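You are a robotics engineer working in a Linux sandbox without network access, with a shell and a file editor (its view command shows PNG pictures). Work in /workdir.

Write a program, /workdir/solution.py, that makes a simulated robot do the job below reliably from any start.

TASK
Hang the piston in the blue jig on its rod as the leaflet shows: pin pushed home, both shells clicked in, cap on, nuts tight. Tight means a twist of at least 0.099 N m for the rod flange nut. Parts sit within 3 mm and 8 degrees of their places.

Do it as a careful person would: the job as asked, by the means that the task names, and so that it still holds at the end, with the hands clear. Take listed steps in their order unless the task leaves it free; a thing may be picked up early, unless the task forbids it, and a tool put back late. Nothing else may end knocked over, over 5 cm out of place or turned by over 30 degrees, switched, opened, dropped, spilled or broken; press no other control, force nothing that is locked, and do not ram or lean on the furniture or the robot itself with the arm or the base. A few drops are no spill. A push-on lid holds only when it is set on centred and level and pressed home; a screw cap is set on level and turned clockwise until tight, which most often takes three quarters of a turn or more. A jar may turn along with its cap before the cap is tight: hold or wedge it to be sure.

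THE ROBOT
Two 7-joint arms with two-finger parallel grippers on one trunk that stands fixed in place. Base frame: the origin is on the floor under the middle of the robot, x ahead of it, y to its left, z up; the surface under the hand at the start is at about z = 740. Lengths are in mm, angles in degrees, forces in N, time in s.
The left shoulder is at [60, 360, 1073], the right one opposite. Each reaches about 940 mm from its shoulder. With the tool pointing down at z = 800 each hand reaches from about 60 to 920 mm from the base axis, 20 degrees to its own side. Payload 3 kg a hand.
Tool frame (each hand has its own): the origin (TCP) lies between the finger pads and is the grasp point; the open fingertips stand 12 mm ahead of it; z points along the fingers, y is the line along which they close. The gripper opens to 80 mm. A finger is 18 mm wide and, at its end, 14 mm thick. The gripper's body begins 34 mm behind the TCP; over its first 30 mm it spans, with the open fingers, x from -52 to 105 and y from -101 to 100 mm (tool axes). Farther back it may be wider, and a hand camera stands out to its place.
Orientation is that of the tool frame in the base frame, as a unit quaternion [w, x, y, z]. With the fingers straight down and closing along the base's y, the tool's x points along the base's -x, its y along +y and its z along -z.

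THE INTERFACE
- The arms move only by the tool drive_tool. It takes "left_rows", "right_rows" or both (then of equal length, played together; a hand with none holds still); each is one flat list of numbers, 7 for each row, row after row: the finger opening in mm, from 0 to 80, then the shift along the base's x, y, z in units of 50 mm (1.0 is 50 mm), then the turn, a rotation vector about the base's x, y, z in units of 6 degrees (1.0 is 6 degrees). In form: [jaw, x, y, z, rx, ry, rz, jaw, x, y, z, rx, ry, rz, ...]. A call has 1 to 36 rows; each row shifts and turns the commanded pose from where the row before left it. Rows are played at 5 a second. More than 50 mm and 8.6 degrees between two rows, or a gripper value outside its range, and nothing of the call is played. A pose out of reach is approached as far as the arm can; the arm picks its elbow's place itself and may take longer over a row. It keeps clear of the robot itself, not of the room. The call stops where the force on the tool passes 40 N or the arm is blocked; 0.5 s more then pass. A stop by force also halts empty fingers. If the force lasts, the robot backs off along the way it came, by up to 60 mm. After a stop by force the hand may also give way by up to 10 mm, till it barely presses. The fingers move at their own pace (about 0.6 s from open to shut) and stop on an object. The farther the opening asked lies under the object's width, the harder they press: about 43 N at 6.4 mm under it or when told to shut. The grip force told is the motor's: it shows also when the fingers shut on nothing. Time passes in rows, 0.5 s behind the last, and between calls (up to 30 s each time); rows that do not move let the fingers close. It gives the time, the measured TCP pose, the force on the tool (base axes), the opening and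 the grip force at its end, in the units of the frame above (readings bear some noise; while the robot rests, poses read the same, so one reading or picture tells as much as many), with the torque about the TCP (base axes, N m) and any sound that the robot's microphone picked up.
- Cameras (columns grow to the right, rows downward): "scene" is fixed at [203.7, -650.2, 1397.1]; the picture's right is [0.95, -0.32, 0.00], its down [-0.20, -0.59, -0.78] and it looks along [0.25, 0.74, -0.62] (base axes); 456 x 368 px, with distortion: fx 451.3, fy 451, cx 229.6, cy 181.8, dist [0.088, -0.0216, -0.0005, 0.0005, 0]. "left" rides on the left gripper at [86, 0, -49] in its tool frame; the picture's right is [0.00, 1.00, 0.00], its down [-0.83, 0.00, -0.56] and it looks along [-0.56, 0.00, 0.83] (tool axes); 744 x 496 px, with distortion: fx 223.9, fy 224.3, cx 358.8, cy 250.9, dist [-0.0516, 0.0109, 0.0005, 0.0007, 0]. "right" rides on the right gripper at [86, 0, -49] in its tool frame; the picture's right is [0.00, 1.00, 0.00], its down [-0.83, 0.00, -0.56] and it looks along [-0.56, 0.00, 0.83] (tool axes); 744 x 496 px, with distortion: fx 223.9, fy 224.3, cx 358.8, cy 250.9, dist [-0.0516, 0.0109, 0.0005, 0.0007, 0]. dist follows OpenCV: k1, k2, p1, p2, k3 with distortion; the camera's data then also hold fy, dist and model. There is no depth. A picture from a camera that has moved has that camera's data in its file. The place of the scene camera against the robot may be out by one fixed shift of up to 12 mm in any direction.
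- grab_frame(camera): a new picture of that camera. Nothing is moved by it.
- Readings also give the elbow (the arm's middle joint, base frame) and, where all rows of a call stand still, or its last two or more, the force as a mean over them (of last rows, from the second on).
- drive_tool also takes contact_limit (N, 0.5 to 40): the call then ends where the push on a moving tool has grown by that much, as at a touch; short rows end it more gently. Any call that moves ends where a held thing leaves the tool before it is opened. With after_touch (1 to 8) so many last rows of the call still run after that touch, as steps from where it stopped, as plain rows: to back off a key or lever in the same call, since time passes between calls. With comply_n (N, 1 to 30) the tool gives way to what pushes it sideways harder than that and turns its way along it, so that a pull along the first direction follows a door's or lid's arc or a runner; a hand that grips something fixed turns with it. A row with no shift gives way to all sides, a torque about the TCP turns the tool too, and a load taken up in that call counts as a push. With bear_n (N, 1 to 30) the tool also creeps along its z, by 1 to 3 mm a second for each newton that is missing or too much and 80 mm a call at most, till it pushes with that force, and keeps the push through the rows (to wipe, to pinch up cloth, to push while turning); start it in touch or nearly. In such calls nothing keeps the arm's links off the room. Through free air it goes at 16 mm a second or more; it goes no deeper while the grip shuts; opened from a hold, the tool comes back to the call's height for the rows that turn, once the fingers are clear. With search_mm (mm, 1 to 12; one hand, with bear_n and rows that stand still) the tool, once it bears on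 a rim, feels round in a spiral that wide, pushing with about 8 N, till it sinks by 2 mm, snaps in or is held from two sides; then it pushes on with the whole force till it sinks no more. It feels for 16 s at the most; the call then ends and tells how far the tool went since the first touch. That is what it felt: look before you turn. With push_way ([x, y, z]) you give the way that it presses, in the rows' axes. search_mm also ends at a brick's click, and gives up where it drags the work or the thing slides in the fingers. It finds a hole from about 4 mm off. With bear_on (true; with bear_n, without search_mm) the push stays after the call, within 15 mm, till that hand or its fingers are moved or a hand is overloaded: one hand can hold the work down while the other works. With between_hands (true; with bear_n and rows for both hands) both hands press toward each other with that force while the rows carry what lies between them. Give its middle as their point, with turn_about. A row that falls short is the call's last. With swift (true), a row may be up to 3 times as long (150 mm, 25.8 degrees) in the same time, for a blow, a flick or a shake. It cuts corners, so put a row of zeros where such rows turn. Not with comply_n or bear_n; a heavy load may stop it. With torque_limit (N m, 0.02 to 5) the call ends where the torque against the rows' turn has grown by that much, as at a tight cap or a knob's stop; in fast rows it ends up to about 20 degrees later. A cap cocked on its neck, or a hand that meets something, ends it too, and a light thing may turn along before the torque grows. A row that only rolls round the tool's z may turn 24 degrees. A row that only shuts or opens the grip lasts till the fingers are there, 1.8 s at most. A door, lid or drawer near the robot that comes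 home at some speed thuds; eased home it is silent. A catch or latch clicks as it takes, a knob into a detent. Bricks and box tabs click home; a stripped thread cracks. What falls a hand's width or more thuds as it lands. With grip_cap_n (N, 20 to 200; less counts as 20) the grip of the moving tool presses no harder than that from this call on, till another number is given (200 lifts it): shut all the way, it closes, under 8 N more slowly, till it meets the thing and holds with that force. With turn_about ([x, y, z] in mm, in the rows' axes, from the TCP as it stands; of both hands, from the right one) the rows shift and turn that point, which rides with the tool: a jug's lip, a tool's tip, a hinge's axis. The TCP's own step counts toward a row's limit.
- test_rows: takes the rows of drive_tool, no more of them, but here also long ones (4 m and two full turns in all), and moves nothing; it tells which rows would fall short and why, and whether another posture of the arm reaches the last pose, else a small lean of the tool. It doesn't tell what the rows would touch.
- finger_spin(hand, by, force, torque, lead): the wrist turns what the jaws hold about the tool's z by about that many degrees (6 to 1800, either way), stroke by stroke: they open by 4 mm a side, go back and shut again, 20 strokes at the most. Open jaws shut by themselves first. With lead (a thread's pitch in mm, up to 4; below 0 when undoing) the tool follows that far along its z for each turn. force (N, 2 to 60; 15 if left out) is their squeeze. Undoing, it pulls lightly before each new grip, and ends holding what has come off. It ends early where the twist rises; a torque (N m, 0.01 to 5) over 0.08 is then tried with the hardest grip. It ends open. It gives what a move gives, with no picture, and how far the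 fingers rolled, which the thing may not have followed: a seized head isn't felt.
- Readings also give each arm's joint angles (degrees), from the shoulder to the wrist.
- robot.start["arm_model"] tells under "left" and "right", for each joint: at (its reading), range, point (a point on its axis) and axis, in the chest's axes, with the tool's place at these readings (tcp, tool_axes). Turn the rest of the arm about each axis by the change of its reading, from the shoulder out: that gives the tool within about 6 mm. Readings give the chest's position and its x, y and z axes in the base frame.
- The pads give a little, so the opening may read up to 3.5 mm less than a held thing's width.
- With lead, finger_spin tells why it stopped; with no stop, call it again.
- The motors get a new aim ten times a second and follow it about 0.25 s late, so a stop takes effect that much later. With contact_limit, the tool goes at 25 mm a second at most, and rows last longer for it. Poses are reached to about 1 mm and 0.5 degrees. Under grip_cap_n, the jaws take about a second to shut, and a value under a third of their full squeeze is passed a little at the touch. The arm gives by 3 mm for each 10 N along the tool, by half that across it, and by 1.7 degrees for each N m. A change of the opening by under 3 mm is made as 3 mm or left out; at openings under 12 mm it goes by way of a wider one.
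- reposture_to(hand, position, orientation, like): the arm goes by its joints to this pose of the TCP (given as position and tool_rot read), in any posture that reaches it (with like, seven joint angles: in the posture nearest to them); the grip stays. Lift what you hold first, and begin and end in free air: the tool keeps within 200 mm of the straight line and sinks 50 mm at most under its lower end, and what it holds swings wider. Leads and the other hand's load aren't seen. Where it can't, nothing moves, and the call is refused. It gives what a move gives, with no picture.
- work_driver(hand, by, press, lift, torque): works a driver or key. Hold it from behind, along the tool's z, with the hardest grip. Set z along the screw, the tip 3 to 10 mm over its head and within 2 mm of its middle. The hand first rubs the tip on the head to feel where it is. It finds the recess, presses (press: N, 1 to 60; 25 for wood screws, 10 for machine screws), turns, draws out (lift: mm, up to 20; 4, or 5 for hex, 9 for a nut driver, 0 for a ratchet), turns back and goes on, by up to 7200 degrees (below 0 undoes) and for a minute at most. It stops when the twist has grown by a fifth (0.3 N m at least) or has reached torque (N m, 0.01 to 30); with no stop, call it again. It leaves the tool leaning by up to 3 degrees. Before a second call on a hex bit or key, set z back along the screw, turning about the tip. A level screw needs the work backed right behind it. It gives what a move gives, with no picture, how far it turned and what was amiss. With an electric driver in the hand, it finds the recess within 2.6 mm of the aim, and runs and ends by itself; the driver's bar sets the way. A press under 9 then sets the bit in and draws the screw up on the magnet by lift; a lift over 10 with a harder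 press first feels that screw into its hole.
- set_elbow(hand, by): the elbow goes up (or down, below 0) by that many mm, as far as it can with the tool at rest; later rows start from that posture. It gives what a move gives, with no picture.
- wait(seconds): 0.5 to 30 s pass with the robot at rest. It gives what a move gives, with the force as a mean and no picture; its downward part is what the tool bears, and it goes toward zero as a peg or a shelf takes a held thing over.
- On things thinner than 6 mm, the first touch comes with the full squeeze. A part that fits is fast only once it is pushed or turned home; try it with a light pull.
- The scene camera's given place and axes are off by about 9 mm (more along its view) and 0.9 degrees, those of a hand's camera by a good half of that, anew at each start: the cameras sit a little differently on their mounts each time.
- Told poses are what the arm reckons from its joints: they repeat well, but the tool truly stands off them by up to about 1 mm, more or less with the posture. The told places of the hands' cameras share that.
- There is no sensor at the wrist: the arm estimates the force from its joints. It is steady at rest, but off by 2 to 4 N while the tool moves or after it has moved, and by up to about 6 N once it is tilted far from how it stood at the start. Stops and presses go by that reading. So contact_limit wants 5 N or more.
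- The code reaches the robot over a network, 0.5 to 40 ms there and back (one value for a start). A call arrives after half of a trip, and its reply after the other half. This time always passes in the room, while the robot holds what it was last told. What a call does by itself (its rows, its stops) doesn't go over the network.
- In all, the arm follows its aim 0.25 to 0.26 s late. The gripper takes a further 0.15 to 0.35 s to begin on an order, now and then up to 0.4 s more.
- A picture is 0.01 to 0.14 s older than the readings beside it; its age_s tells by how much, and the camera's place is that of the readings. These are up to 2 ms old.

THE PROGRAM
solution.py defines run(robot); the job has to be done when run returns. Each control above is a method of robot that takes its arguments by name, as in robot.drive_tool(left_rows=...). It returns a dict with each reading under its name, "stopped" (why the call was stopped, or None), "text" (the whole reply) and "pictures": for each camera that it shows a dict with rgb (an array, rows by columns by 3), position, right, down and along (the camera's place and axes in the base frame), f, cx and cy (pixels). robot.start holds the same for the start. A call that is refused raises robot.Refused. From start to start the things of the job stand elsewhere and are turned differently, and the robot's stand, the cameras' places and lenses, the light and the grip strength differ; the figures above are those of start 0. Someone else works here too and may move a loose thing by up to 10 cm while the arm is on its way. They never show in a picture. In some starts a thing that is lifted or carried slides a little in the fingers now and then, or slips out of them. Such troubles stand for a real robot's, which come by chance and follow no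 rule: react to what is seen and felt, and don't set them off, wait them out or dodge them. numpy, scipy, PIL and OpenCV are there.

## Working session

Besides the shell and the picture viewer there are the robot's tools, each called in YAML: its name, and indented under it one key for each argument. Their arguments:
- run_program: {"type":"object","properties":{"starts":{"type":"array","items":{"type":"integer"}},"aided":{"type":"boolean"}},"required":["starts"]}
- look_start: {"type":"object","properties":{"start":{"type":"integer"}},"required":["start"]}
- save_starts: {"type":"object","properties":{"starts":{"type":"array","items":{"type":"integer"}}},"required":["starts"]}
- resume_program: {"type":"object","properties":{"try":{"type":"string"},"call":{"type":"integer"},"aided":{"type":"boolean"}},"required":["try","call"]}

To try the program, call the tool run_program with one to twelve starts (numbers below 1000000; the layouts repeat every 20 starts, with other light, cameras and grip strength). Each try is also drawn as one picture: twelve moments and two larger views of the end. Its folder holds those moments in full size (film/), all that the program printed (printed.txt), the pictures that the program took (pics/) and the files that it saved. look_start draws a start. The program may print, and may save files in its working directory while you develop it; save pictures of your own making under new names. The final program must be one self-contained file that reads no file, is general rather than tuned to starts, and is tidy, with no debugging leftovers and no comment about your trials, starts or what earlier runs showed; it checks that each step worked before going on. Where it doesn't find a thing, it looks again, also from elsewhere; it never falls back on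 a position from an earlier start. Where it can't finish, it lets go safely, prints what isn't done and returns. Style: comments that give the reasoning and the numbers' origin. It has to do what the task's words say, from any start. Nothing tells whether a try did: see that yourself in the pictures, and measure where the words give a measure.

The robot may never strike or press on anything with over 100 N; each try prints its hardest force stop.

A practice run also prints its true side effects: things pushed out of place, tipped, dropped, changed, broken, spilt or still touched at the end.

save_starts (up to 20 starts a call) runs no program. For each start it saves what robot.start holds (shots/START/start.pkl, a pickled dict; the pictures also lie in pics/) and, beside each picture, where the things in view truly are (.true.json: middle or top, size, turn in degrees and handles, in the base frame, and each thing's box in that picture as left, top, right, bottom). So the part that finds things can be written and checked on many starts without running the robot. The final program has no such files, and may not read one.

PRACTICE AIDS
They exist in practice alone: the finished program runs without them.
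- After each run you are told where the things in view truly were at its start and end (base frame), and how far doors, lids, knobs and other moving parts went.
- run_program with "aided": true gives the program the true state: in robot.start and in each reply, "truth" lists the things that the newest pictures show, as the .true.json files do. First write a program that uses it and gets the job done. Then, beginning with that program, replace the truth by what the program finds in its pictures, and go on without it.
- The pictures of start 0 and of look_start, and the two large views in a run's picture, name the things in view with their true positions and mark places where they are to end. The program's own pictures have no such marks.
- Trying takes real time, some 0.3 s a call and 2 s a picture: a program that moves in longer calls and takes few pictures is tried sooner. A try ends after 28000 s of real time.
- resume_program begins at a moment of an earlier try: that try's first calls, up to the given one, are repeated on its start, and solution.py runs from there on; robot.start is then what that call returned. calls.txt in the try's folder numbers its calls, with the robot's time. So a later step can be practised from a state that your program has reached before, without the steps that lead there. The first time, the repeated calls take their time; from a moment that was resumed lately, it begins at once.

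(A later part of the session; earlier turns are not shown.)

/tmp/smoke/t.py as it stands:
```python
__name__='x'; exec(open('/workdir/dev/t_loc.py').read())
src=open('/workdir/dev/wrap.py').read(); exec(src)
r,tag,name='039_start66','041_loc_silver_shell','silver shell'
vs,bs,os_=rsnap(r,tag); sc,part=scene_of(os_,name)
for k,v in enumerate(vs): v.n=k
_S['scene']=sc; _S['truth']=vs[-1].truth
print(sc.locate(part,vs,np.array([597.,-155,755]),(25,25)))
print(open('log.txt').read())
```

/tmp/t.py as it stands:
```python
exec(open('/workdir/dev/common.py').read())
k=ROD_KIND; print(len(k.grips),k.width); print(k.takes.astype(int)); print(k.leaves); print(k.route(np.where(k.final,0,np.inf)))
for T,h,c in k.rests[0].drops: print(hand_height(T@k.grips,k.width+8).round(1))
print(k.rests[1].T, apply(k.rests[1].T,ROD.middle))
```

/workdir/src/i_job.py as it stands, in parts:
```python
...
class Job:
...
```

```bash
cd /workdir && cp -r src dev/src_bak10 && python3 dev/unused.py; cat dev/m2.sh; cat dev/mk.sh; timeout 570 dev/m2.sh "range(0,10)" "range(10,20)" 1 0 | cut -c1-160
```

```text
never read: ['_', '__init__']
undefined: set()
#!/bin/bash
# m2.sh LISTA LISTB [seed] [slip]
cd /workdir; export OMP_NUM_THREADS=1
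python3 dev/mock.py "$1" ${3:-1} ${4:-0} > /tmp/m0.txt 2>&1 &
python3 dev/mock.py "$2" ${3:-1} ${4:-0} > /tmp/m1.txt 2>&1; wait
cat /tmp/m0.txt /tmp/m1.txt | sed 's/Setback: //g; s/there is //g; s/| 1x Not done.*/FAILED/' | cut -c1-${W:-200}
#!/bin/bash
# mk.sh [python lines to append]   -> dev build;  mk.sh final -> clean build
cd /workdir
if [ "$1" = final ]; then cat src/*.py > solution.py; else cat src/*.py dev/wrap.py > solution.py; printf "$1\n" >> solution.py; fi
python3 -c "import py_compile; py_compile.compile('solution.py',doraise=True)" && python3 -m pyflakes solution.py 2>/dev/null | head
0 calls 381 36s rr pr pr cr cr cr cr sr sr sr cr cr fl worst 1.4 | 3x the cap's back did not lie flat between the fingers FAILED
1 calls 343 29s rl* pr cl cl sl* sl cl cl fl worst 1.3 | 3x the cap's back did not lie flat between the fingers FAILED
2 calls 365 35s rr rr pl cl cl sl sl cr* cl fl worst 1.5 | 3x the cap's back did not lie flat between the fingers FAILED
      HOPFAIL left [369, 70, 790] t27 y-0 [ 74.  28.  -8. 149.  70. -22.  -4.] -> [273, 35, 802] t48 y-131 [ 46.  24.  25. 137. -56.  67. -14.]
3 calls 366 39s rr pl cr cr sr sl cl cl fr fr worst 1.2 | 3x the cap's back did not lie flat between the fingers FAILED
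4 calls 359 31s rl pr cr cr cr sr* sr cr cl fr worst 1.5 | 3x the cap's back did not lie flat between the fingers FAILED
5 calls 351 31s rr pr pr cr* cr sr sl cl cl fr worst 1.3 | 3x the cap's back did not lie flat between the fingers FAILED
6 calls 352 29s rl* pr cr cr sr sr sl cl cl fl worst 1.4 | 3x the cap's back did not lie flat between the fingers FAILED
7 calls 374 42s rr pr pr cr cr cr cl* sl* sl cl cl fl worst 1.5 | 3x the cap's back did not lie flat between the fingers FAILED
8 calls 379 48s (early) (early) fl rr pr cr cr cl sl sl sl cl cl fl worst 1.5 | 3x the cap's back did not lie flat between the fingers FAILED
9 calls 373 29s rr* rl pr cr cr cr sl* sl cr cr fr worst 1.3 | 3x the cap's back did not lie flat between the fingers FAILED
10 calls 367 25s rl rl pl cl cl sr sl cl cl fl worst 1.2 | 3x the cap's back did not lie flat between the fingers FAILED
11 calls 373 48s (early) (early) cr* rr pr cr cr cr sr sr sr cr cr fr worst 1.5 | 3x the cap's back did not lie flat between the fingers FAILED
12 calls 376 32s rr pr cr cr cr sr sr sr cr cr fr worst 1.4 | 3x the cap's back did not lie flat between the fingers FAILED
      HOPFAIL right [594, -100, 966] t50 y180 [ -13.   12.   39.  130. -108.   26.  -59.] -> [587, -207, 815] t30 y-154 [ 44.  29. -21. 126. 115.   9.  70.]
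13 calls 360 34s rr pr cr cr cr sr sl cl cl fr worst 1.4 | 3x the cap's back did not lie flat between the fingers FAILED
14 calls 409 52s (early) (early) DRAG rr pl cl cl cl cl sl* sr sr cr cr fr worst 1.7 | 3x the cap's back did not lie flat between the fingers FAILED
      SHORT left [400, 2, 791] t31 y8 [ 57.  30.   1. 147.  34. -28.  27.]
      SHORT left [400, 2, 791] t31 y8 [ 57.  30.   1. 147.  34. -28.  26.]
      SHORT left [400, 2, 791] t31 y8 [ 56.  30.   2. 147.  35. -28.  25.]
      WHY second nut [  0. -73.   6.] yaw [ -0.  -0. -95.] 48
      WHY dragged second nut [ 23. -55.   0.] right [545, -83, 767] t35 y-100 1.9
15 calls 353 34s rl pr pr cr cr sr sr cr cl fl worst 1.1 | 3x the cap's back did not lie flat between the fingers FAILED
16 calls 369 40s rr pr cr cl cr* sr sr cr cr fl worst 1.9 | 3x the cap's back did not lie flat between the fingers FAILED
17 calls 375 45s (early) (early) cr rr pr pr cr* cr sr sl cl cl fl worst 1.3 | 3x the cap's back did not lie flat between the fingers FAILED
18 calls 380 28s rr pr cr cr cr sl* sl sl cl cl fl worst 1.3 | 3x the cap's back did not lie flat between the fingers FAILED
19 calls 344 21s rr pr pr cr cr sr sl cl cl fl worst 1.3 | 3x the cap's back did not lie flat between the fingers FAILED
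```

```bash
cd /workdir && cat dev/mock.py; echo; for r in runs/04[16]_*; do awk '/=== square_up/{f=1} /=== (fit_nut|stand_back)/{f=0} f && /#[0-9]+ t/ {for(i=1;i<=NF;i++) if($i=="w" && $(i+1)<30) printf "%s ", $(i+1)}' $r/log.txt; echo -n "| "; done
```

```text
# mock.py STARTS [seed] [slip prob]: planning only, perfect vision, kinematic robot
import sys,os
src=open('/workdir/dev/common.py').read(); exec(src)
import io,contextlib,traceback
st0=pickle.load(open('/workdir/shots/0/start.pkl','rb'))
rng=np.random.default_rng(int(sys.argv[2]) if len(sys.argv)>2 else 0); SLIP=float(sys.argv[3]) if len(sys.argv)>3 else 0
V=int(os.environ.get('V',0)); L=[]; S={}
def log(*a):
    L.append(' '.join(str(x) for x in a))
    if V: print(L[-1],file=sys.stderr)
def tl(T): return '%s t%.0f y%.0f'%(T[:3,3].round().astype(int).tolist(),angle(T[:3,2],(0,0,-1)),np.degrees(np.arctan2(-T[1,0],-T[0,0])))
class Rob:
    Refused=KeyError
    def __init__(s): s.start=dict(st0)
def setarm(a,T,q,w=None):
    x,y,z,ww=Rotation.from_matrix(T[:3,:3]).as_quat(); r=a.readings; h=a.side
    r[h+'_position']=T[:3,3].tolist(); r[h+'_tool_rot']=[ww,x,y,z]; r[h+'_joint angles']=q
    if w is not None: r[h+'_width']=w
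def note(a):
    if a.part and S['picks']:
        c=S['carry'][-1]; c[1]=max(c[1],apply(a.tool,a.part.middle)[2]-740); c[2]+=1
        P=apply(a.tool,a.part.middle); c[4].append(S['job'].scene.risk(P[None]))
def call(a,control,**k):
    S['calls']+=1; T=a.tool; q=a.joints; stop=''
    if control=='reposture_to':
        w,*v=k['orientation']; T=pose(k['position'],Rotation.from_quat([*v,w]).as_matrix()); q,ok=a.chain.inverse(T[None],np.array([k['like']]),20,ease=False); q=q[0]
        if not ok[0]: log('REPOSTURE unreachable',tl(T)); return 'refused'
        setarm(a,T,q); note(a)
    elif control=='set_elbow': pass
    elif control=='finger_spin':
        setarm(a,shift(0,0,-3)@T,q,20); a.readings['fingers rolled']=2100; return 'the torque asked for'
    else:
        rows=np.reshape(k[a.side+'_rows'],(-1,7)); d=rows[:,1:4].sum(0)*50; w=rows[:,4:].sum(0)*6
        G=pose(T[:3,3]+d,turn(w)@T[:3,:3])
        if norm(d)+norm(w)>0:
            for P in between(T,G,40,10):
                q,ok=a.chain.inverse(P[None],q[None],10); q=q[0]
            if not ok[0]: log('SHORT',a.side,tl(G),q.round()); G=a.chain.forward(q[None])[0][0]
            S['worst']=max(S['worst'],a.chain.strain(q[None])[0][0])
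        jaw=rows[0,0]; setarm(a,G,q,max(jaw,S['grip']) if jaw==0 else jaw)
        note(a)
        if jaw>0 and S.get('shut'): S['grip']=0
        S['shut']=jaw==0
        if S.get('touch') and 'contact_limit' in k and abs(d[2]+12)<.1: stop='as much as was asked'; setarm(a,shift(0,0,9)@G,q)
        if k.get('contact_limit',0)>(33 if os.environ.get('LU') else 20): a.sounds.append('snap')
        if a.part and 'contact_limit' not in k and d[2]>30 and rng.random()<SLIP:
            part,a.part,a.aim=a.part,None,a.tool; part.lose(a.tool); setarm(a,G,q,0); S['grip']=0; raise Setback('slip '+part.name)
    return stop
Arm.call=call
Arm.look=lambda a:None
_pick=Hands.pick
def pick(h,p,o):
    S['carry'].append([p.name[:3],0,0,'F',[]]); S['grip']=p.kind.width[o.index]; S['shut']=0; S['picks'].append(p.name[0]+o.arm.side[0]+'*'*int(o.opened>p.kind.width[o.index]+p.kind.slack[o.index]+1)); log('PICK',p.name,o.arm.side,'grip',o.index//len(p.kind.twins),'cost %.1f'%o.cost,tl(o.tool)); _pick(h,p,o)
Hands.pick=pick
_pd=Hands.put_down
def pd(h,a): S['carry'][-1][3]='p'; _pd(h,a)
Hands.put_down=pd
_drag=Hands.drag
def drag(h,p,r):
    S['drag']=p.body.T; m=p.middle; S['picks'].append('DRAG'); S['touch']=1
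    try: _drag(h,p,r)
    finally: S['touch']=0
    log('WHY dragged',p.name,(p.last-m).round(),h.chosen.arm.side,tl(h.chosen.tool),'%.1f'%h.chosen.cost)
Hands.drag=drag
_ch=Hands.choose
def choose(h,p,*a): o=_ch(h,p,*a); log('CHOSE',p,o.arm.side,o.index,'cost %.1f'%o.cost,tl(o.tool),o.posture.round()); return o
Hands.choose=choose
_bg=Hands.best_grip
def bg(h,p,T,r,*a,**k):
    o=_bg(h,p,T,r,*a,**k)
    if k:
        if not o and T is p.body.T: S["picks"].append("(early)")
        return o
    if V and T is p.body.T:
        log(' best',p.name,(p.middle-h.scene.beside_jig(0,0)).round(),o and '%s %d %.1f %s'%(o.arm.side,o.index,o.cost,tl(o.tool)))
    if not o and T is p.body.T and not S.get('why'):
        S['why']=1
        k=p.kind; tools=T@k.grips; room=h.scene.room(p.body); op=k.width+k.slack; hh=hand_height(tools,op)-740
        i=np.flatnonzero((hh>=.8)&np.isfinite(np.minimum(r.after,np.min(list(r.finals.values()),0))))
        cl=room.for_hand(tools[i],k.width[i],op[i]); log('WHY',p.name,(p.middle-h.scene.beside_jig(0,0)).round(),'yaw',turn_of(T).round(),len(i))
        names={id(b):n for n,b in h.scene.fixed.items()}; names.update({id(q.body):q.name for q in h.scene.loose})
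        for j in i[np.argsort(-cl)[:int(os.environ.get("WHY",0))]]:
            t=tools[j][None]; back=t@shift(0,0,-STAND_OFF)
            def who(P,sw=0):
                c=[(Room(740,[b]).for_hand(P,k.width[j],op[j],sw).min(),names[id(b)][:7]) for b in h.scene.bodies(p.body)]; return '%.1f %s'%min(c)
            up=lambda e:np.vstack([shift(0,0,z)@e for z in (0,30,60,100,150)])
            qs=[a.chain.reach(t) for a in h.arms]
            log('WHY  g%d'%(j//len(k.twins)),tl(t[0]),'| at',who(t),'| swept',who(t,45),'| up',who(up(pose(UP/2)@t)),'| backup',who(up(back)),'| strain',[float(round(q[1][0],1)) for q in qs],'balls',[round(room.for_balls(*a.chain.balls(q[0]))[0]) for a,q in zip(h.arms,qs)])
    return o
Hands.best_grip=bg
_hop=Hands.hop
def why_high(h,arm,goal,posture):
    room, start, chain = h.scene.room(), arm.aim, arm.chain
    levels = np.arange(min(start[2, 3], goal[2, 3]), 1100, 25)
    ups, overs = (np.array([raised(T, z) for z in levels]) for T in (start, goal))
    q_ups, up = chain.inverse(ups, np.tile(arm.joints, (len(levels), 1)), 25, ease=False)
    q_overs, over = chain.inverse(overs, np.tile(posture, (len(levels), 1)), 25, ease=False)
    names={id(b):n for n,b in h.scene.fixed.items()}; names.update({id(q.body):q.name for q in h.scene.loose})
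    out=[]
    for k in range(len(levels)):
        if not (up[k] and over[k]): out.append('ik'); continue
        stops = np.array(chain.course(q_ups[k], q_overs[k]))
        q = np.vstack([spaced(a, b, 4) for a, b in zip(stops, stops[1:])]); T=chain.forward(q)[0]
        b=room.for_balls(*chain.balls(q)).min(); c=arm.clearance(room,T)
        if b>10 and c>MARGIN: break
        w=lambda f:min([(f(Room(-1e4,[x])),names[id(x)][:4]) for x in h.scene.bodies() if not x.held]+[(f(Room(740,[])),'flo')])
        out.append(('B%.0f%s'%w(lambda r:r.for_balls(*chain.balls(q)).min()) if b<=10 else '')+('H%.0f%s'%w(lambda r:arm.clearance(r,T)) if c<=MARGIN else ''))
    if len(out)>=3 and levels[len(out)-1]>860: log('WHY',arm.part.name[:3],arm.side[0],tl(shift(*-h.scene.beside_jig(0,0))@start),'->',tl(shift(*-h.scene.beside_jig(0,0))@goal),(posture-arm.joints).round().astype(int).tolist(),' '.join(out))
def hop(h,a,g,q):
    if os.environ.get('HI') and a.part and a.part.name[:3] in os.environ['HI']: why_high(h,a,g,q)
    r=_hop(h,a,g,q)
    if not r: log('HOPFAIL',a.side,tl(a.aim),a.joints.round(),'->',tl(g),None if q is None else q.round())
    return r
Hands.hop=hop
Hands.check_grip=lambda *a:True
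def refit(b,*a,**k): b.score=.6; return b
def dropped(sc,part,at):
    for k in range(200):
        rest=part.kind.rests[rng.integers(len(part.kind.rests))]
        T=shift(*(np.r_[at[:2]+rng.normal(0,8+k,2),740]))@rz(rng.uniform(0,360))@rest.T
        P=apply(T,part.solid.skin); r=sc.room()
        inside=any(p.contains(apply(inv(b.T),P)[:,:2]).any() for b in sc.fixed.values() for p in b.solid.prisms if p.floor)
        if not inside and r.tree.query(P)[0].min()>4: return part.lying(T,rest.prior)
def locate(sc,part,views,centre,half):
    if part.body is None and S.get('drag') is not None: T=S.pop('drag'); part.body=part.lying(pose(part.last-apply(T,part.solid.middle))@T,FLAT)
    if part.body is None: part.body=dropped(sc,part,part.last); log('lies',part.name,part.middle.round(),part.body.T[2,:3].round(1))
    return True
Scene.locate=locate
LAY=json.load(open('/workdir/dev/layouts.json'))
ZONE={CAP_KIND:((-185,-100),(145,245)),SHELL_KIND:((-200,-325),(170,100)),NUT_KIND:((-220,-315),(140,250))}
def randlay():
    U=rng.uniform; p=np.array([rng.choice(np.arange(450,751,50)),rng.choice(np.arange(-100,101,50))],float)
    t={'piston':p,'leaflet':[*(p+U((225,-50),(320,75))),U(-15,15)],'board':[*(p+U((-70,-210),(110,-150))),U(-25,25)],'rod':[*(p+U((-135,120),(50,210))),U(160,210)]}
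    t.update({n:(0,0,0) for n in ('cap','copper shell','silver shell','first nut','second nut')}); return t
def look_over(j):
    sc=j.scene; t=LAY[str(S['start']%20)] if S['start']<1000 else randlay(); P=shift(*t['piston'],740); sc.floor=740.
    sc.fixed={'jig':Body(JIG,P),'piston':Body(PISTON,P@shift(0,0,43)),'neighbour':Body(NEIGHBOUR,P),'tray':Body(TRAY,P@shift(30,-430,0)),
      'leaflet':Body(LEAFLET,shift(*t['leaflet'][:2],740)@rz(t['leaflet'][2])@shift(-98,0,0)),'board':Body(BOARD,shift(*t['board'][:2],740)@rz(t['board'][2]))}
    for p in sc.loose:
        if p.kind is PIN_KIND: T=sc.fixed['board'].T@PIN_ON_BOARD
        else:
            x,y,a=t[p.name]
            for k in range(60):
                T=shift(x,y,740+8*(k>30 and p.kind is SHELL_KIND))@rz((a+rng.normal(0,8)) if p.kind is ROD_KIND else float(os.environ["YAW"]) if "YAW" in os.environ and p.kind is SHELL_KIND else rng.uniform(0,360))@p.kind.rests[0].T
                if S['start']>=1000:
                    if p.kind is not ROD_KIND: T=shift(*(P[:2,3]+rng.uniform(*ZONE[p.kind])),740)@rz(rng.uniform(0,360))@p.kind.rests[0].T
                    W=apply(T,p.solid.skin)
                    if cKDTree(sc.room().points[:,:2]).query(W[:,:2])[0].min()>6 and sc.ground(W).max()<741 and (T[0,3]<825 or p.kind is ROD_KIND): break
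                elif sc.room().tree.query(apply(T,p.solid.skin))[0].min()>4: break
        p.body=p.lying(T,FLAT)
    for a in j.hands.arms: a.glide(raised(a.aim,1080))
    j.hands.travel(j.hands.arms[0],with_camera_at((520,80,1170),0,20)); j.hands.survey()
Job.look_over=look_over
for s in eval(sys.argv[1]):
    rng=np.random.default_rng([s,int(sys.argv[2]) if len(sys.argv)>2 else 0]); L.clear(); S.update(carry=[],why=0,start=s,calls=0,grip=0,picks=[],worst=0); t0=time.time(); out=io.StringIO()
    try:
        with contextlib.redirect_stdout(sys.stderr if V else out): j=S['job']=Job(Rob()); TRIES=3+10*bool(SLIP); j.run()
    except Exception: out.write(traceback.format_exc()[-600:])
    msgs=[l for l in out.getvalue().splitlines() if 'slip' not in l]; cnt={m:msgs.count(m) for m in msgs}
    print(s,'calls',S['calls'],'%.0fs'%(time.time()-t0),' '.join(S['picks']),'worst %.1f'%S['worst'],'|',' | '.join('%dx %s'%(c,m[:70]) for m,c in cnt.items() if not m.startswith('Done')),flush=True)
    for l in [l for l in L if l.startswith(("HOPFAIL","SHORT","REPOST"))][:3*("Not done" in out.getvalue())]+("Not done" in out.getvalue())*[l for l in L if l.startswith('WHY')]: print('     ',l)
    if os.environ.get('H'): print('      carry',' '.join('%s%s%.0f/%d:%.0f'%(c[0],c[3],c[1],c[2],100*np.mean(c[4][:6])) for c in S['carry']),'RISK %.0f'%sum(100*np.mean(c[4][:6]) for c in S['carry'] if c[0]!='rod'))

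21.8 21.8 | 21.8 21.8 | 21.8 21.8 | 21.9 21.9 | 21.8 21.8 | 21.6 22.0 | 21.8 21.8 | 21.8 21.8 | 21.8 21.8 | 21.8 21.8 | 21.8 21.8 | 21.8 21.8 | 21.8 21.8 | 21.8 21.8 | 21.8 21.8 | 0.0 0.0 | 
```

```bash
cd /workdir && python3 - <<'E'
p='dev/mock.py'; s=open(p).read()
s=s.replace("Hands.check_grip=lambda *a:True\n","Hands.check_grip=lambda *a:True\n_sq=Job.square_up\ndef sq(j): S['grip']=21.8; S['shut']=0; _sq(j)\nJob.square_up=sq\n")
open(p,'w').write(s)
E
timeout 570 dev/m2.sh "range(0,10)" "range(10,20)" 1 0 | cut -c1-130; dev/mk.sh "TRIES=12"; cd /tmp/smoke && timeout 100 python3 t.py | tail -3
```

```text
0 calls 391 34s rr pr pr cr cr cr cr sr sr sr cr cr fl sl worst 1.4 | 
1 calls 345 35s rl* pr cl cl sl* sl cl cl fl sr worst 1.0 | 
2 calls 369 33s rr rr pl cl cl sl sl cr* cl fl sl worst 1.5 | 
3 calls 369 33s rr pl cr cr sr sl cl cl fr fr sr* worst 1.2 | 
4 calls 370 31s rl pr cr cr cr sr* sr cr cl fr sl worst 1.1 | 
5 calls 380 42s rr pr pr cr* cr sr sl cl cl fr sl* sl worst 1.3 | 
6 calls 350 29s rl* pr cr cr sr sr sl cl cl fl sl worst 1.2 | 
7 calls 382 44s rr pr pr cr cr cr cl* sl* sl cl cl fl sl worst 1.5 | 
8 calls 385 57s (early) (early) fl rr pr cr cr cl sl sl sl cl cl fl sl worst 1.5 | 
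9 calls 384 37s rr* rl pr cr cr cr sl* sl cr cr fr sr worst 1.3 | 
10 calls 371 31s rl rl pl cl cl sr sl cl cl fl sr worst 1.2 | 
11 calls 380 48s (early) (early) cr* rr pr cr cr cr sr sr sr cr cr fr sr worst 1.2 | 
12 calls 375 37s rr pr cr cr cr sr sr sr cr cr fr sr worst 1.4 | 
13 calls 369 42s rr pr cr cr cr sr sl cl cl fr sr worst 1.4 | 
14 calls 417 57s (early) (early) DRAG rr pl cl cl cl cl sl* sr sr cr cr fr sr worst 1.7 | 
15 calls 355 31s rl pr pr cr cr sr sr cr cl fl sr worst 1.1 | 
16 calls 367 43s rr pr cr cl cr* sr sr cr cr fl sl worst 1.9 | 
17 calls 391 45s (early) (early) cr rr pr pr cr* cr sr sl cl cl fl sl* sl worst 1.0 | 
18 calls 376 39s rr pr cr cr cr sl* sl sl cl cl fl sl worst 1.3 | 
19 calls 371 36s rr pr pr cr cr sr sl cl cl fl sl sl worst 1.3 | 
locate silver shell half (25, 25): [597.5, -158.4, 755.0] up [0.96, -0.19, -0.19] score 0.50 LEAN TRUE-est [0.5, 0.4, 0.0] tilt 100 yaw -145.0 (cpu 14s)
PRINT 0.4184605984996594
```

run_program:
  starts: [89,90,91,92,93,94,95,96]
  aided: true

```text
start 89: the program ran to its end; ended at 1162 s after 546 calls; force stops 1, the hardest at 40 N; side effects: none; picture: runs/047_start89/film.png
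truly, at the start (base frame, mm): short connecting rod middle [598.0, 123.0, 751.0], turned 166.0 degrees; short wrist pin middle [617.0, -122.0, 757.0], turned -93.0 degrees; rod cap middle [501.0, -24.0, 754.0], turned 2.0 degrees; copper bearing shell middle [697.0, -161.0, 749.0], turned 159.0 degrees; silver bearing shell middle [446.0, -138.0, 749.0], turned 51.0 degrees; rod flange nut middle [455.0, -1.0, 746.0], turned -5.0 degrees; rod flange nut middle [381.0, -27.0, 746.0], turned -49.0 degrees; shell board middle [615.0, -162.0, 751.0], turned 177.0 degrees; scrap tray middle [630.0, -430.0, 755.0], turned -90.0 degrees; new piston middle [600.0, 0.0, 779.0], turned -180.0 degrees; wear plate middle [450.0, -545.0, 743.0], turned -90.0 degrees
truly, at the end (base frame, mm): short connecting rod middle [600.0, 0.0, 851.0], turned 0.0 degrees; short wrist pin middle [599.0, 0.0, 783.0], turned 88.0 degrees; rod cap middle [600.0, 0.0, 909.0], turned -180.0 degrees; rod flange nut middle [600.0, 30.0, 929.0], turned -37.0 degrees; rod flange nut middle [600.0, -30.0, 929.0], turned 83.0 degrees; pump cover middle [450.0, -695.0, 755.0], turned -90.0 degrees; hex key middle [450.0, -835.0, 788.0], turned -90.0 degrees; wear plate middle [450.0, -545.0, 743.0], turned -90.0 degrees; key block middle [450.0, -835.0, 760.0], turned -90.0 degrees; cover screw middle [562.0, -760.0, 766.0], turned -90.0 degrees; cover screw middle [562.0, -830.0, 766.0], turned -90.0 degrees; new gear middle [615.0, -767.0, 783.0], turned -90.0 degrees; gear block middle [590.0, -795.0, 755.0], turned -90.0 degrees; new gear middle [615.0, -823.0, 783.0], turned -90.0 degrees
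Setback: the copper shell slipped out of the fingers
Setback: the copper shell slipped out of the fingers
Setback: the fingers missed the copper shell
Setback: the silver shell slipped out of the fingers
Done: pin home, both shells clicked in, cap on, both nuts tight.
calls 546 views 90 time 1162 cpu 342

start 90: the program ran to its end; ended at 1452 s after 721 calls; force stops 0; side effects: none; picture: runs/047_start90/film.png
truly, at the start (base frame, mm): short connecting rod middle [726.0, 175.0, 751.0], turned -159.0 degrees; short wrist pin middle [656.0, -70.0, 757.0], turned -79.0 degrees; rod cap middle [521.0, 277.0, 754.0], turned 1.0 degrees; copper bearing shell middle [551.0, 8.0, 749.0], turned 130.0 degrees; silver bearing shell middle [779.0, -77.0, 749.0], turned 17.0 degrees; rod flange nut middle [566.0, 179.0, 746.0], turned 134.0 degrees; rod flange nut middle [673.0, -263.0, 746.0], turned -161.0 degrees; shell board middle [663.0, -110.0, 751.0], turned -169.0 degrees; scrap tray middle [730.0, -380.0, 755.0], turned -90.0 degrees; wear plate middle [550.0, -495.0, 743.0], turned -90.0 degrees; new piston middle [700.0, 50.0, 779.0], turned -180.0 degrees
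truly, at the end (base frame, mm): short connecting rod middle [700.0, 50.0, 851.0], turned 0.0 degrees; short wrist pin middle [699.0, 50.0, 783.0], turned -92.0 degrees; rod cap middle [700.0, 51.0, 909.0], turned 180.0 degrees; copper bearing shell middle [700.0, 50.0, 884.0], turned 1.0 degrees; rod flange nut middle [700.0, 21.0, 929.0], turned -95.0 degrees; rod flange nut middle [700.0, 81.0, 929.0], turned 21.0 degrees; hex key middle [550.0, -785.0, 788.0], turned -90.0 degrees; pump cover middle [550.0, -645.0, 755.0], turned -90.0 degrees; key block middle [550.0, -785.0, 760.0], turned -90.0 degrees; wear plate middle [550.0, -495.0, 743.0], turned -90.0 degrees; cover screw middle [662.0, -710.0, 766.0], turned -90.0 degrees; cover screw middle [662.0, -780.0, 766.0], turned -90.0 degrees
Setback: the rod slipped out of the fingers
Setback: the rod slipped out of the fingers
Setback: the silver shell slipped out of the fingers
Setback: the cap slipped out of the fingers
Setback: the cap slipped out of the fingers
Done: pin home, both shells clicked in, cap on, both nuts tight.
calls 721 views 121 time 1452 cpu 375

start 91: the program ran to its end; ended at 506 s after 304 calls; force stops 0; side effects: none; picture: runs/047_start91/film.png
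truly, at the start (base frame, mm): short connecting rod middle [517.0, 167.0, 751.0], turned -164.0 degrees; short wrist pin middle [602.0, -152.0, 757.0], turned -95.0 degrees; rod cap middle [541.0, -53.0, 754.0], turned -170.0 degrees; copper bearing shell middle [818.0, -7.0, 749.0], turned -165.0 degrees; silver bearing shell middle [696.0, -149.0, 749.0], turned -61.0 degrees; rod flange nut middle [470.0, -279.0, 746.0], turned -104.0 degrees; rod flange nut middle [494.0, 54.0, 746.0], turned 77.0 degrees; shell board middle [598.0, -192.0, 751.0], turned 175.0 degrees; scrap tray middle [680.0, -430.0, 755.0], turned -90.0 degrees; new piston middle [650.0, 0.0, 779.0], turned -180.0 degrees; wear plate middle [500.0, -545.0, 743.0], turned -90.0 degrees
truly, at the end (base frame, mm): short connecting rod middle [651.0, 0.0, 851.0], turned 0.0 degrees; short wrist pin middle [651.0, 0.0, 783.0], turned -90.0 degrees; rod cap middle [541.0, -53.0, 754.0], turned -170.0 degrees; copper bearing shell middle [843.0, 144.0, 749.0], turned -105.0 degrees; silver bearing shell middle [696.0, -149.0, 749.0], turned -61.0 degrees; rod flange nut middle [470.0, -279.0, 746.0], turned -104.0 degrees; rod flange nut middle [494.0, 54.0, 746.0], turned 77.0 degrees; pump cover middle [500.0, -695.0, 755.0], turned -90.0 degrees; hex key middle [500.0, -835.0, 788.0], turned -90.0 degrees; wear plate middle [500.0, -545.0, 743.0], turned -90.0 degrees; key block middle [500.0, -835.0, 760.0], turned -90.0 degrees; cover screw middle [612.0, -830.0, 766.0], turned -90.0 degrees; gear block middle [640.0, -795.0, 755.0], turned -90.0 degrees
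Setback: the copper shell is no longer where it was seen
Setback: the fingers missed the copper shell
Setback: the fingers missed the copper shell
Setback: the fingers missed the copper shell
Setback: the fingers missed the copper shell
Setback: the fingers missed the copper shell
Setback: the fingers missed the copper shell
Setback: the fingers missed the copper shell
Setback: the fingers missed the copper shell
Setback: the fingers missed the copper shell
Setback: the fingers missed the copper shell
Setback: the fingers missed the copper shell
Setback: the fingers missed the copper shell
Not done: click the copper shell into the rod; click the silver shell into the cap; put the cap on; tighten the first nut; turn the piston square again; tighten the second nut; turn the piston square again
calls 304 views 59 time 506 cpu 283

start 92: the program ran to its end; ended at 1075 s after 492 calls; force stops 0; side effects: none; picture: runs/047_start92/film.png
truly, at the start (base frame, mm): short connecting rod middle [465.0, 39.0, 751.0], turned -172.0 degrees; short wrist pin middle [532.0, -267.0, 757.0], turned -91.0 degrees; rod cap middle [534.0, 141.0, 754.0], turned -3.0 degrees; copper bearing shell middle [488.0, -373.0, 754.0], turned -148.0 degrees; silver bearing shell middle [613.0, -177.0, 749.0], turned 99.0 degrees; rod flange nut middle [739.0, -375.0, 746.0], turned 9.0 degrees; rod flange nut middle [422.0, -90.0, 746.0], turned -164.0 degrees; shell board middle [531.0, -307.0, 751.0], turned 179.0 degrees; scrap tray middle [630.0, -530.0, 755.0], turned -90.0 degrees; new piston middle [600.0, -100.0, 779.0], turned -180.0 degrees; leaflet middle [825.0, -46.0, 873.0], turned -97.0 degrees
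truly, at the end (base frame, mm): short connecting rod middle [600.0, -100.0, 851.0], turned 0.0 degrees; short wrist pin middle [600.0, -100.0, 783.0], turned -89.0 degrees; rod cap middle [600.0, -100.0, 909.0], turned 0.0 degrees; copper bearing shell middle [600.0, -100.0, 884.0], turned 2.0 degrees; silver bearing shell middle [600.0, -100.0, 906.0], turned 1.0 degrees; rod flange nut middle [600.0, -130.0, 929.0], turned -37.0 degrees; rod flange nut middle [600.0, -70.0, 929.0], turned 23.0 degrees; wear plate middle [450.0, -645.0, 743.0], turned -90.0 degrees; pump cover middle [450.0, -795.0, 755.0], turned -90.0 degrees; hex key middle [450.0, -935.0, 788.0], turned -90.0 degrees; key block middle [450.0, -935.0, 760.0], turned -90.0 degrees; cover screw middle [562.0, -860.0, 766.0], turned -90.0 degrees; scrap tray middle [630.0, -530.0, 755.0], turned -90.0 degrees; new gear middle [615.0, -867.0, 783.0], turned -90.0 degrees; cover screw middle [562.0, -930.0, 766.0], turned -90.0 degrees; gear block middle [590.0, -895.0, 755.0], turned -90.0 degrees
Done: pin home, both shells clicked in, cap on, both nuts tight.
calls 492 views 81 time 1076 cpu 347

start 93: the program ran to its end; ended at 1056 s after 505 calls; force stops 0; side effects: none; picture: runs/047_start93/film.png
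truly, at the start (base frame, mm): short connecting rod middle [501.0, 130.0, 751.0], turned 180.0 degrees; short wrist pin middle [567.0, -119.0, 757.0], turned -83.0 degrees; rod cap middle [666.0, 239.0, 754.0], turned 19.0 degrees; copper bearing shell middle [667.0, -201.0, 749.0], turned -72.0 degrees; silver bearing shell middle [665.0, -270.0, 749.0], turned 148.0 degrees; rod flange nut middle [691.0, -89.0, 746.0], turned -165.0 degrees; rod flange nut middle [446.0, -26.0, 746.0], turned -39.0 degrees; shell board middle [572.0, -159.0, 751.0], turned -173.0 degrees; scrap tray middle [630.0, -430.0, 755.0], turned -90.0 degrees; new piston middle [600.0, 0.0, 779.0], turned -180.0 degrees; leaflet middle [871.0, -28.0, 873.0], turned -79.0 degrees
truly, at the end (base frame, mm): short connecting rod middle [600.0, 0.0, 851.0], turned 0.0 degrees; short wrist pin middle [600.0, 0.0, 783.0], turned -92.0 degrees; rod cap middle [600.0, -1.0, 909.0], turned 179.0 degrees; copper bearing shell middle [600.0, 0.0, 884.0], turned 180.0 degrees; silver bearing shell middle [600.0, -1.0, 906.0], turned 180.0 degrees; rod flange nut middle [600.0, -31.0, 929.0], turned 141.0 degrees; rod flange nut middle [600.0, 29.0, 929.0], turned 142.0 degrees; pump cover middle [450.0, -695.0, 755.0], turned -90.0 degrees; hex key middle [450.0, -835.0, 788.0], turned -90.0 degrees; wear plate middle [450.0, -545.0, 743.0], turned -90.0 degrees; key block middle [450.0, -835.0, 760.0], turned -90.0 degrees; cover screw middle [562.0, -760.0, 766.0], turned -90.0 degrees; cover screw middle [562.0, -830.0, 766.0], turned -90.0 degrees; new gear middle [615.0, -767.0, 783.0], turned -90.0 degrees; gear block middle [590.0, -795.0, 755.0], turned -90.0 degrees
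Done: pin home, both shells clicked in, cap on, both nuts tight.
calls 505 views 79 time 1056 cpu 232

start 94: the program ran to its end; ended at 1475 s after 731 calls; force stops 1, the hardest at 40 N; side effects: none; picture: runs/047_start94/film.png
truly, at the start (base frame, mm): short connecting rod middle [501.0, 200.0, 751.0], turned -154.0 degrees; short wrist pin middle [433.0, -150.0, 757.0], turned -81.0 degrees; rod cap middle [585.0, 95.0, 754.0], turned 100.0 degrees; copper bearing shell middle [352.0, -26.0, 749.0], turned 176.0 degrees; silver bearing shell middle [595.0, -18.0, 749.0], turned -6.0 degrees; rod flange nut middle [568.0, -124.0, 746.0], turned -69.0 degrees; rod flange nut middle [500.0, -73.0, 746.0], turned -171.0 degrees; leaflet middle [763.0, 74.0, 873.0], turned -92.0 degrees; shell board middle [440.0, -189.0, 751.0], turned -171.0 degrees; new piston middle [500.0, 0.0, 779.0], turned -180.0 degrees; scrap tray middle [530.0, -430.0, 755.0], turned -90.0 degrees
truly, at the end (base frame, mm): short connecting rod middle [500.0, 0.0, 851.0], turned -1.0 degrees; short wrist pin middle [499.0, 0.0, 783.0], turned -93.0 degrees; rod cap middle [500.0, -1.0, 909.0], turned -1.0 degrees; copper bearing shell middle [500.0, 0.0, 884.0], turned -1.0 degrees; pump cover middle [350.0, -695.0, 755.0], turned -90.0 degrees; hex key middle [350.0, -835.0, 788.0], turned -90.0 degrees; wear plate middle [350.0, -545.0, 743.0], turned -90.0 degrees; cover screw middle [462.0, -760.0, 766.0], turned -90.0 degrees; key block middle [350.0, -835.0, 760.0], turned -90.0 degrees; new gear middle [515.0, -767.0, 783.0], turned -90.0 degrees; cover screw middle [462.0, -830.0, 766.0], turned -90.0 degrees; gear block middle [490.0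, -795.0, 755.0], turned -90.0 degrees; new gear middle [515.0, -823.0, 783.0], turned -90.0 degrees; rusty gear middle [601.0, -760.0, 757.0], turned -90.0 degrees; scrap tray middle [530.0, -430.0, 755.0], turned -90.0 degrees; rusty gear middle [601.0, -830.0, 757.0], turned -90.0 degrees
Setback: the copper shell slipped out of the fingers
Setback: the fingers missed the silver shell
Setback: the fingers missed the silver shell
Setback: the cap slipped out of the fingers
Setback: the second nut slipped out of the fingers
Done: pin home, both shells clicked in, cap on, both nuts tight.
calls 731 views 116 time 1475 cpu 403

start 95: the program ran to its end; ended at 1183 s after 562 calls; force stops 0; side effects: none; picture: runs/047_start95/film.png
truly, at the start (base frame, mm): short connecting rod middle [748.0, 244.0, 751.0], turned 163.0 degrees; short wrist pin middle [769.0, -90.0, 757.0], turned -84.0 degrees; rod cap middle [532.0, 226.0, 754.0], turned -26.0 degrees; copper bearing shell middle [615.0, -110.0, 749.0], turned 105.0 degrees; silver bearing shell middle [511.0, -67.0, 749.0], turned -18.0 degrees; rod flange nut middle [639.0, 132.0, 746.0], turned 151.0 degrees; rod flange nut middle [620.0, -252.0, 746.0], turned 60.0 degrees; new piston middle [700.0, 50.0, 779.0], turned -180.0 degrees; shell board middle [774.0, -130.0, 751.0], turned -174.0 degrees; scrap tray middle [730.0, -380.0, 755.0], turned -90.0 degrees
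truly, at the end (base frame, mm): short connecting rod middle [700.0, 50.0, 851.0], turned 1.0 degrees; short wrist pin middle [700.0, 50.0, 783.0], turned -91.0 degrees; rod cap middle [700.0, 50.0, 909.0], turned 1.0 degrees; copper bearing shell middle [700.0, 50.0, 884.0], turned 1.0 degrees; silver bearing shell middle [700.0, 50.0, 906.0], turned 1.0 degrees; rod flange nut middle [701.0, 20.0, 929.0], turned 56.0 degrees; rod flange nut middle [700.0, 80.0, 929.0], turned -83.0 degrees; hex key middle [550.0, -785.0, 788.0], turned -90.0 degrees; pump cover middle [550.0, -645.0, 755.0], turned -90.0 degrees; key block middle [550.0, -785.0, 760.0], turned -90.0 degrees; wear plate middle [550.0, -495.0, 743.0], turned -90.0 degrees; cover screw middle [662.0, -710.0, 766.0], turned -90.0 degrees; cover screw middle [662.0, -780.0, 766.0], turned -90.0 degrees
Setback: the pin slipped out of the fingers
Setback: the pin slipped out of the fingers
Setback: the silver shell slipped out of the fingers
Done: pin home, both shells clicked in, cap on, both nuts tight.
calls 562 views 84 time 1183 cpu 288

start 96: the program ran to its end; ended at 1094 s after 539 calls; force stops 0; side effects: none; picture: runs/047_start96/film.png
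truly, at the start (base frame, mm): short connecting rod middle [408.0, 92.0, 751.0], turned -170.0 degrees; short wrist pin middle [525.0, -227.0, 757.0], turned -103.0 degrees; rod cap middle [586.0, -24.0, 754.0], turned -10.0 degrees; copper bearing shell middle [355.0, -158.0, 749.0], turned -141.0 degrees; silver bearing shell middle [356.0, -5.0, 749.0], turned 133.0 degrees; rod flange nut middle [281.0, -220.0, 746.0], turned -15.0 degrees; rod flange nut middle [382.0, -95.0, 746.0], turned -172.0 degrees; shell board middle [516.0, -266.0, 751.0], turned 167.0 degrees; new piston middle [500.0, -100.0, 779.0], turned -180.0 degrees; leaflet middle [777.0, -94.0, 873.0], turned -75.0 degrees; scrap tray middle [530.0, -530.0, 755.0], turned -90.0 degrees
truly, at the end (base frame, mm): short connecting rod middle [500.0, -100.0, 851.0], turned -180.0 degrees; short wrist pin middle [500.0, -100.0, 783.0], turned 90.0 degrees; rod cap middle [499.0, -100.0, 909.0], turned -180.0 degrees; copper bearing shell middle [500.0, -100.0, 884.0], turned 0.0 degrees; rod flange nut middle [500.0, -70.0, 929.0], turned 79.0 degrees; rod flange nut middle [500.0, -130.0, 929.0], turned 141.0 degrees; wear plate middle [350.0, -645.0, 743.0], turned -90.0 degrees; pump cover middle [350.0, -795.0, 755.0], turned -90.0 degrees; hex key middle [350.0, -935.0, 788.0], turned -90.0 degrees; cover screw middle [462.0, -860.0, 766.0], turned -90.0 degrees; scrap tray middle [530.0, -530.0, 755.0], turned -90.0 degrees; key block middle [350.0, -935.0, 760.0], turned -90.0 degrees; new gear middle [515.0, -867.0, 783.0], turned -90.0 degrees; gear block middle [490.0, -895.0, 755.0], turned -90.0 degrees; cover screw middle [462.0, -930.0, 766.0], turned -90.0 degrees; new gear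 middle [515.0, -923.0, 783.0], turned -90.0 degrees
Setback: the fingers missed the silver shell
Done: pin home, both shells clicked in, cap on, both nuts tight.
calls 539 views 82 time 1094 cpu 258
```

```bash
cd /workdir && grep -E "locate copper|PRINT|PICK|===|LOOK|SURVEY|DRAG|APPROACH|PUT" runs/047_start91/log.txt | cut -c1-220 | head -70
```

```text
=== look_over
 SURVEY
 locate copper shell half (260, 360): [818.7, -6.4, 749.0] up [-1.0, 0.0, 0.0] score 0.68  TRUE-est [-0.7, -0.6, -0.0] tilt 90 yaw -165.0 (cpu 12s)
=== make_room
 APPROACH copper shell to_go [20.5 10.  23.5]
  locate copper shell half (25, 25): NONE TRUE-est [0.3, 52.4, -0.0] tilt 90 yaw -165.0 (cpu 7s)
  locate copper shell half (130, 130): NONE TRUE-est [0.3, 52.4, -0.0] tilt 90 yaw -165.0 (cpu 15s)
 PRINT Setback: the copper shell is no longer where it was seen
 LOOK_AROUND
 locate copper shell half (150, 150): [819.1, 47.1, 749.0] up [-1.0, -0.0, 0.0] score 0.73  TRUE-est [-0.1, -1.1, -0.0] tilt 90 yaw -165.0 (cpu 4s)
=== fit_rod
 APPROACH rod to_go [13.3 24.8]
 PICK rod right grip 2 open 41 cost 11.9 [510.3, 167.7, 755.7] tilt 18 yaw -171
=== fit_pin
 APPROACH pin to_go [13.3 11.3]
 PICK pin right grip 0 open 42 cost 14.3 [572.3, -148.8, 765.0] tilt 27 yaw -5
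=== fit_copper
 APPROACH copper shell to_go [24.6 14.1 27.6]
  locate copper shell half (25, 25): [819.3, 46.3, 749.0] up [-1.0, -0.0, 0.0] score 0.52  TRUE-est [-0.3, -0.3, -0.0] tilt 90 yaw -165.0 
 PICK copper shell left grip 11 open 68 cost 43.8 [828.8, 45.8, 761.0] tilt 35 yaw 147
PRINT Setback: the fingers missed the copper shell
=== fit_copper
 APPROACH copper shell to_go [24.6 14.1 27.6]
  locate copper shell half (25, 25): [833.9, 63.0, 749.0] up [-1.0, -0.0, -0.0] score 0.72  TRUE-est [0.1, -0.0, -0.0] tilt 90 yaw -151.0 
  locate copper shell half (25, 25): [833.9, 62.4, 749.0] up [-1.0, -0.0, -0.0] score 0.52  TRUE-est [0.1, 0.6, -0.0] tilt 90 yaw -151.0 
 PICK copper shell left grip 11 open 68 cost 41.7 [843.3, 64.3, 761.0] tilt 35 yaw 161
PRINT Setback: the fingers missed the copper shell
=== fit_copper
 APPROACH copper shell to_go [24.6 14.1 27.6]
  locate copper shell half (25, 25): [840.8, 79.8, 749.0] up [-1.0, -0.0, -0.0] score 0.69  TRUE-est [0.2, 0.2, -0.0] tilt 90 yaw -141.0 
 PICK copper shell left grip 29 open 22 cost 38.3 [835.2, 69.6, 758.1] tilt 30 yaw 140
PRINT Setback: the fingers missed the copper shell
=== fit_copper
 APPROACH copper shell to_go [24.6 14.1 27.6]
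  locate copper shell half (25, 25): [839.8, 79.4, 749.0] up [-1.0, -0.0, -0.0] score 0.63  TRUE-est [0.2, -0.4, -0.0] tilt 90 yaw -140.0 
 PICK copper shell left grip 29 open 22 cost 40.3 [834.5, 69.0, 758.1] tilt 30 yaw 142
PRINT Setback: the fingers missed the copper shell
=== fit_copper
 APPROACH copper shell to_go [24.6 14.1 27.6]
  locate copper shell half (25, 25): [839.7, 77.9, 749.0] up [-1.0, -0.0, -0.0] score 0.56  TRUE-est [-0.7, 0.1, -0.0] tilt 90 yaw -140.0 
 PICK copper shell left grip 11 open 68 cost 41.6 [848.6, 81.3, 761.0] tilt 35 yaw 171
PRINT Setback: the fingers missed the copper shell
=== fit_copper
 APPROACH copper shell to_go [24.6 14.1 27.6]
  locate copper shell half (25, 25): [844.1, 98.6, 749.0] up [-1.0, -0.0, 0.0] score 0.65  TRUE-est [-0.1, -0.6, -0.0] tilt 90 yaw -133.0 
 PICK copper shell left grip 29 open 22 cost 36.1 [840.2, 87.7, 758.1] tilt 30 yaw 149
PRINT Setback: the fingers missed the copper shell
=== fit_copper
 APPROACH copper shell to_go [24.6 14.1 27.6]
  locate copper shell half (25, 25): [843.6, 98.1, 749.0] up [-1.0, -0.0, -0.0] score 0.61  TRUE-est [-0.6, -0.1, -0.0] tilt 90 yaw -131.0 
 PICK copper shell left grip 29 open 22 cost 39.0 [840.0, 87.1, 758.1] tilt 30 yaw 151
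PRINT Setback: the fingers missed the copper shell
=== fit_copper
 APPROACH copper shell to_go [24.6 14.1 27.6]
  locate copper shell half (25, 25): [843.9, 97.9, 749.0] up [-1.0, -0.0, -0.0] score 0.61  TRUE-est [-0.9, -0.9, -0.0] tilt 90 yaw -130.0 
 PICK copper shell left grip 11 open 68 cost 41.5 [852.0, 102.8, 761.0] tilt 35 yaw -179
PRINT Setback: the fingers missed the copper shell
=== fit_copper
 APPROACH copper shell to_go [24.6 14.1 27.6]
  locate copper shell half (25, 25): [845.0, 117.4, 749.0] up [-1.0, -0.0, -0.0] score 0.59  TRUE-est [-1.0, -0.4, -0.0] tilt 90 yaw -125.0 
  locate copper shell half (25, 25): [844.8, 118.6, 749.0] up [-1.0, -0.0, -0.0] score 0.62  TRUE-est [-0.8, -1.6, -0.0] tilt 90 yaw -125.0 
 PICK copper shell left grip 29 open 22 cost 35.9 [842.3, 107.3, 758.1] tilt 30 yaw 157
PRINT Setback: the fingers missed the copper shell
=== fit_copper
 APPROACH copper shell to_go [24.6 14.1 27.6]
  locate copper shell half (25, 25): [843.8, 118.2, 749.0] up [-1.0, -0.0, -0.0] score 0.65  TRUE-est [0.2, -0.2, -0.0] tilt 90 yaw -122.0 
 PICK copper shell left grip 29 open 22 cost 38.9 [841.8, 106.8, 758.1] tilt 30 yaw 159
PRINT Setback: the fingers missed the copper shell
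=== fit_copper
 APPROACH copper shell to_go [24.6 14.1 27.6]
```

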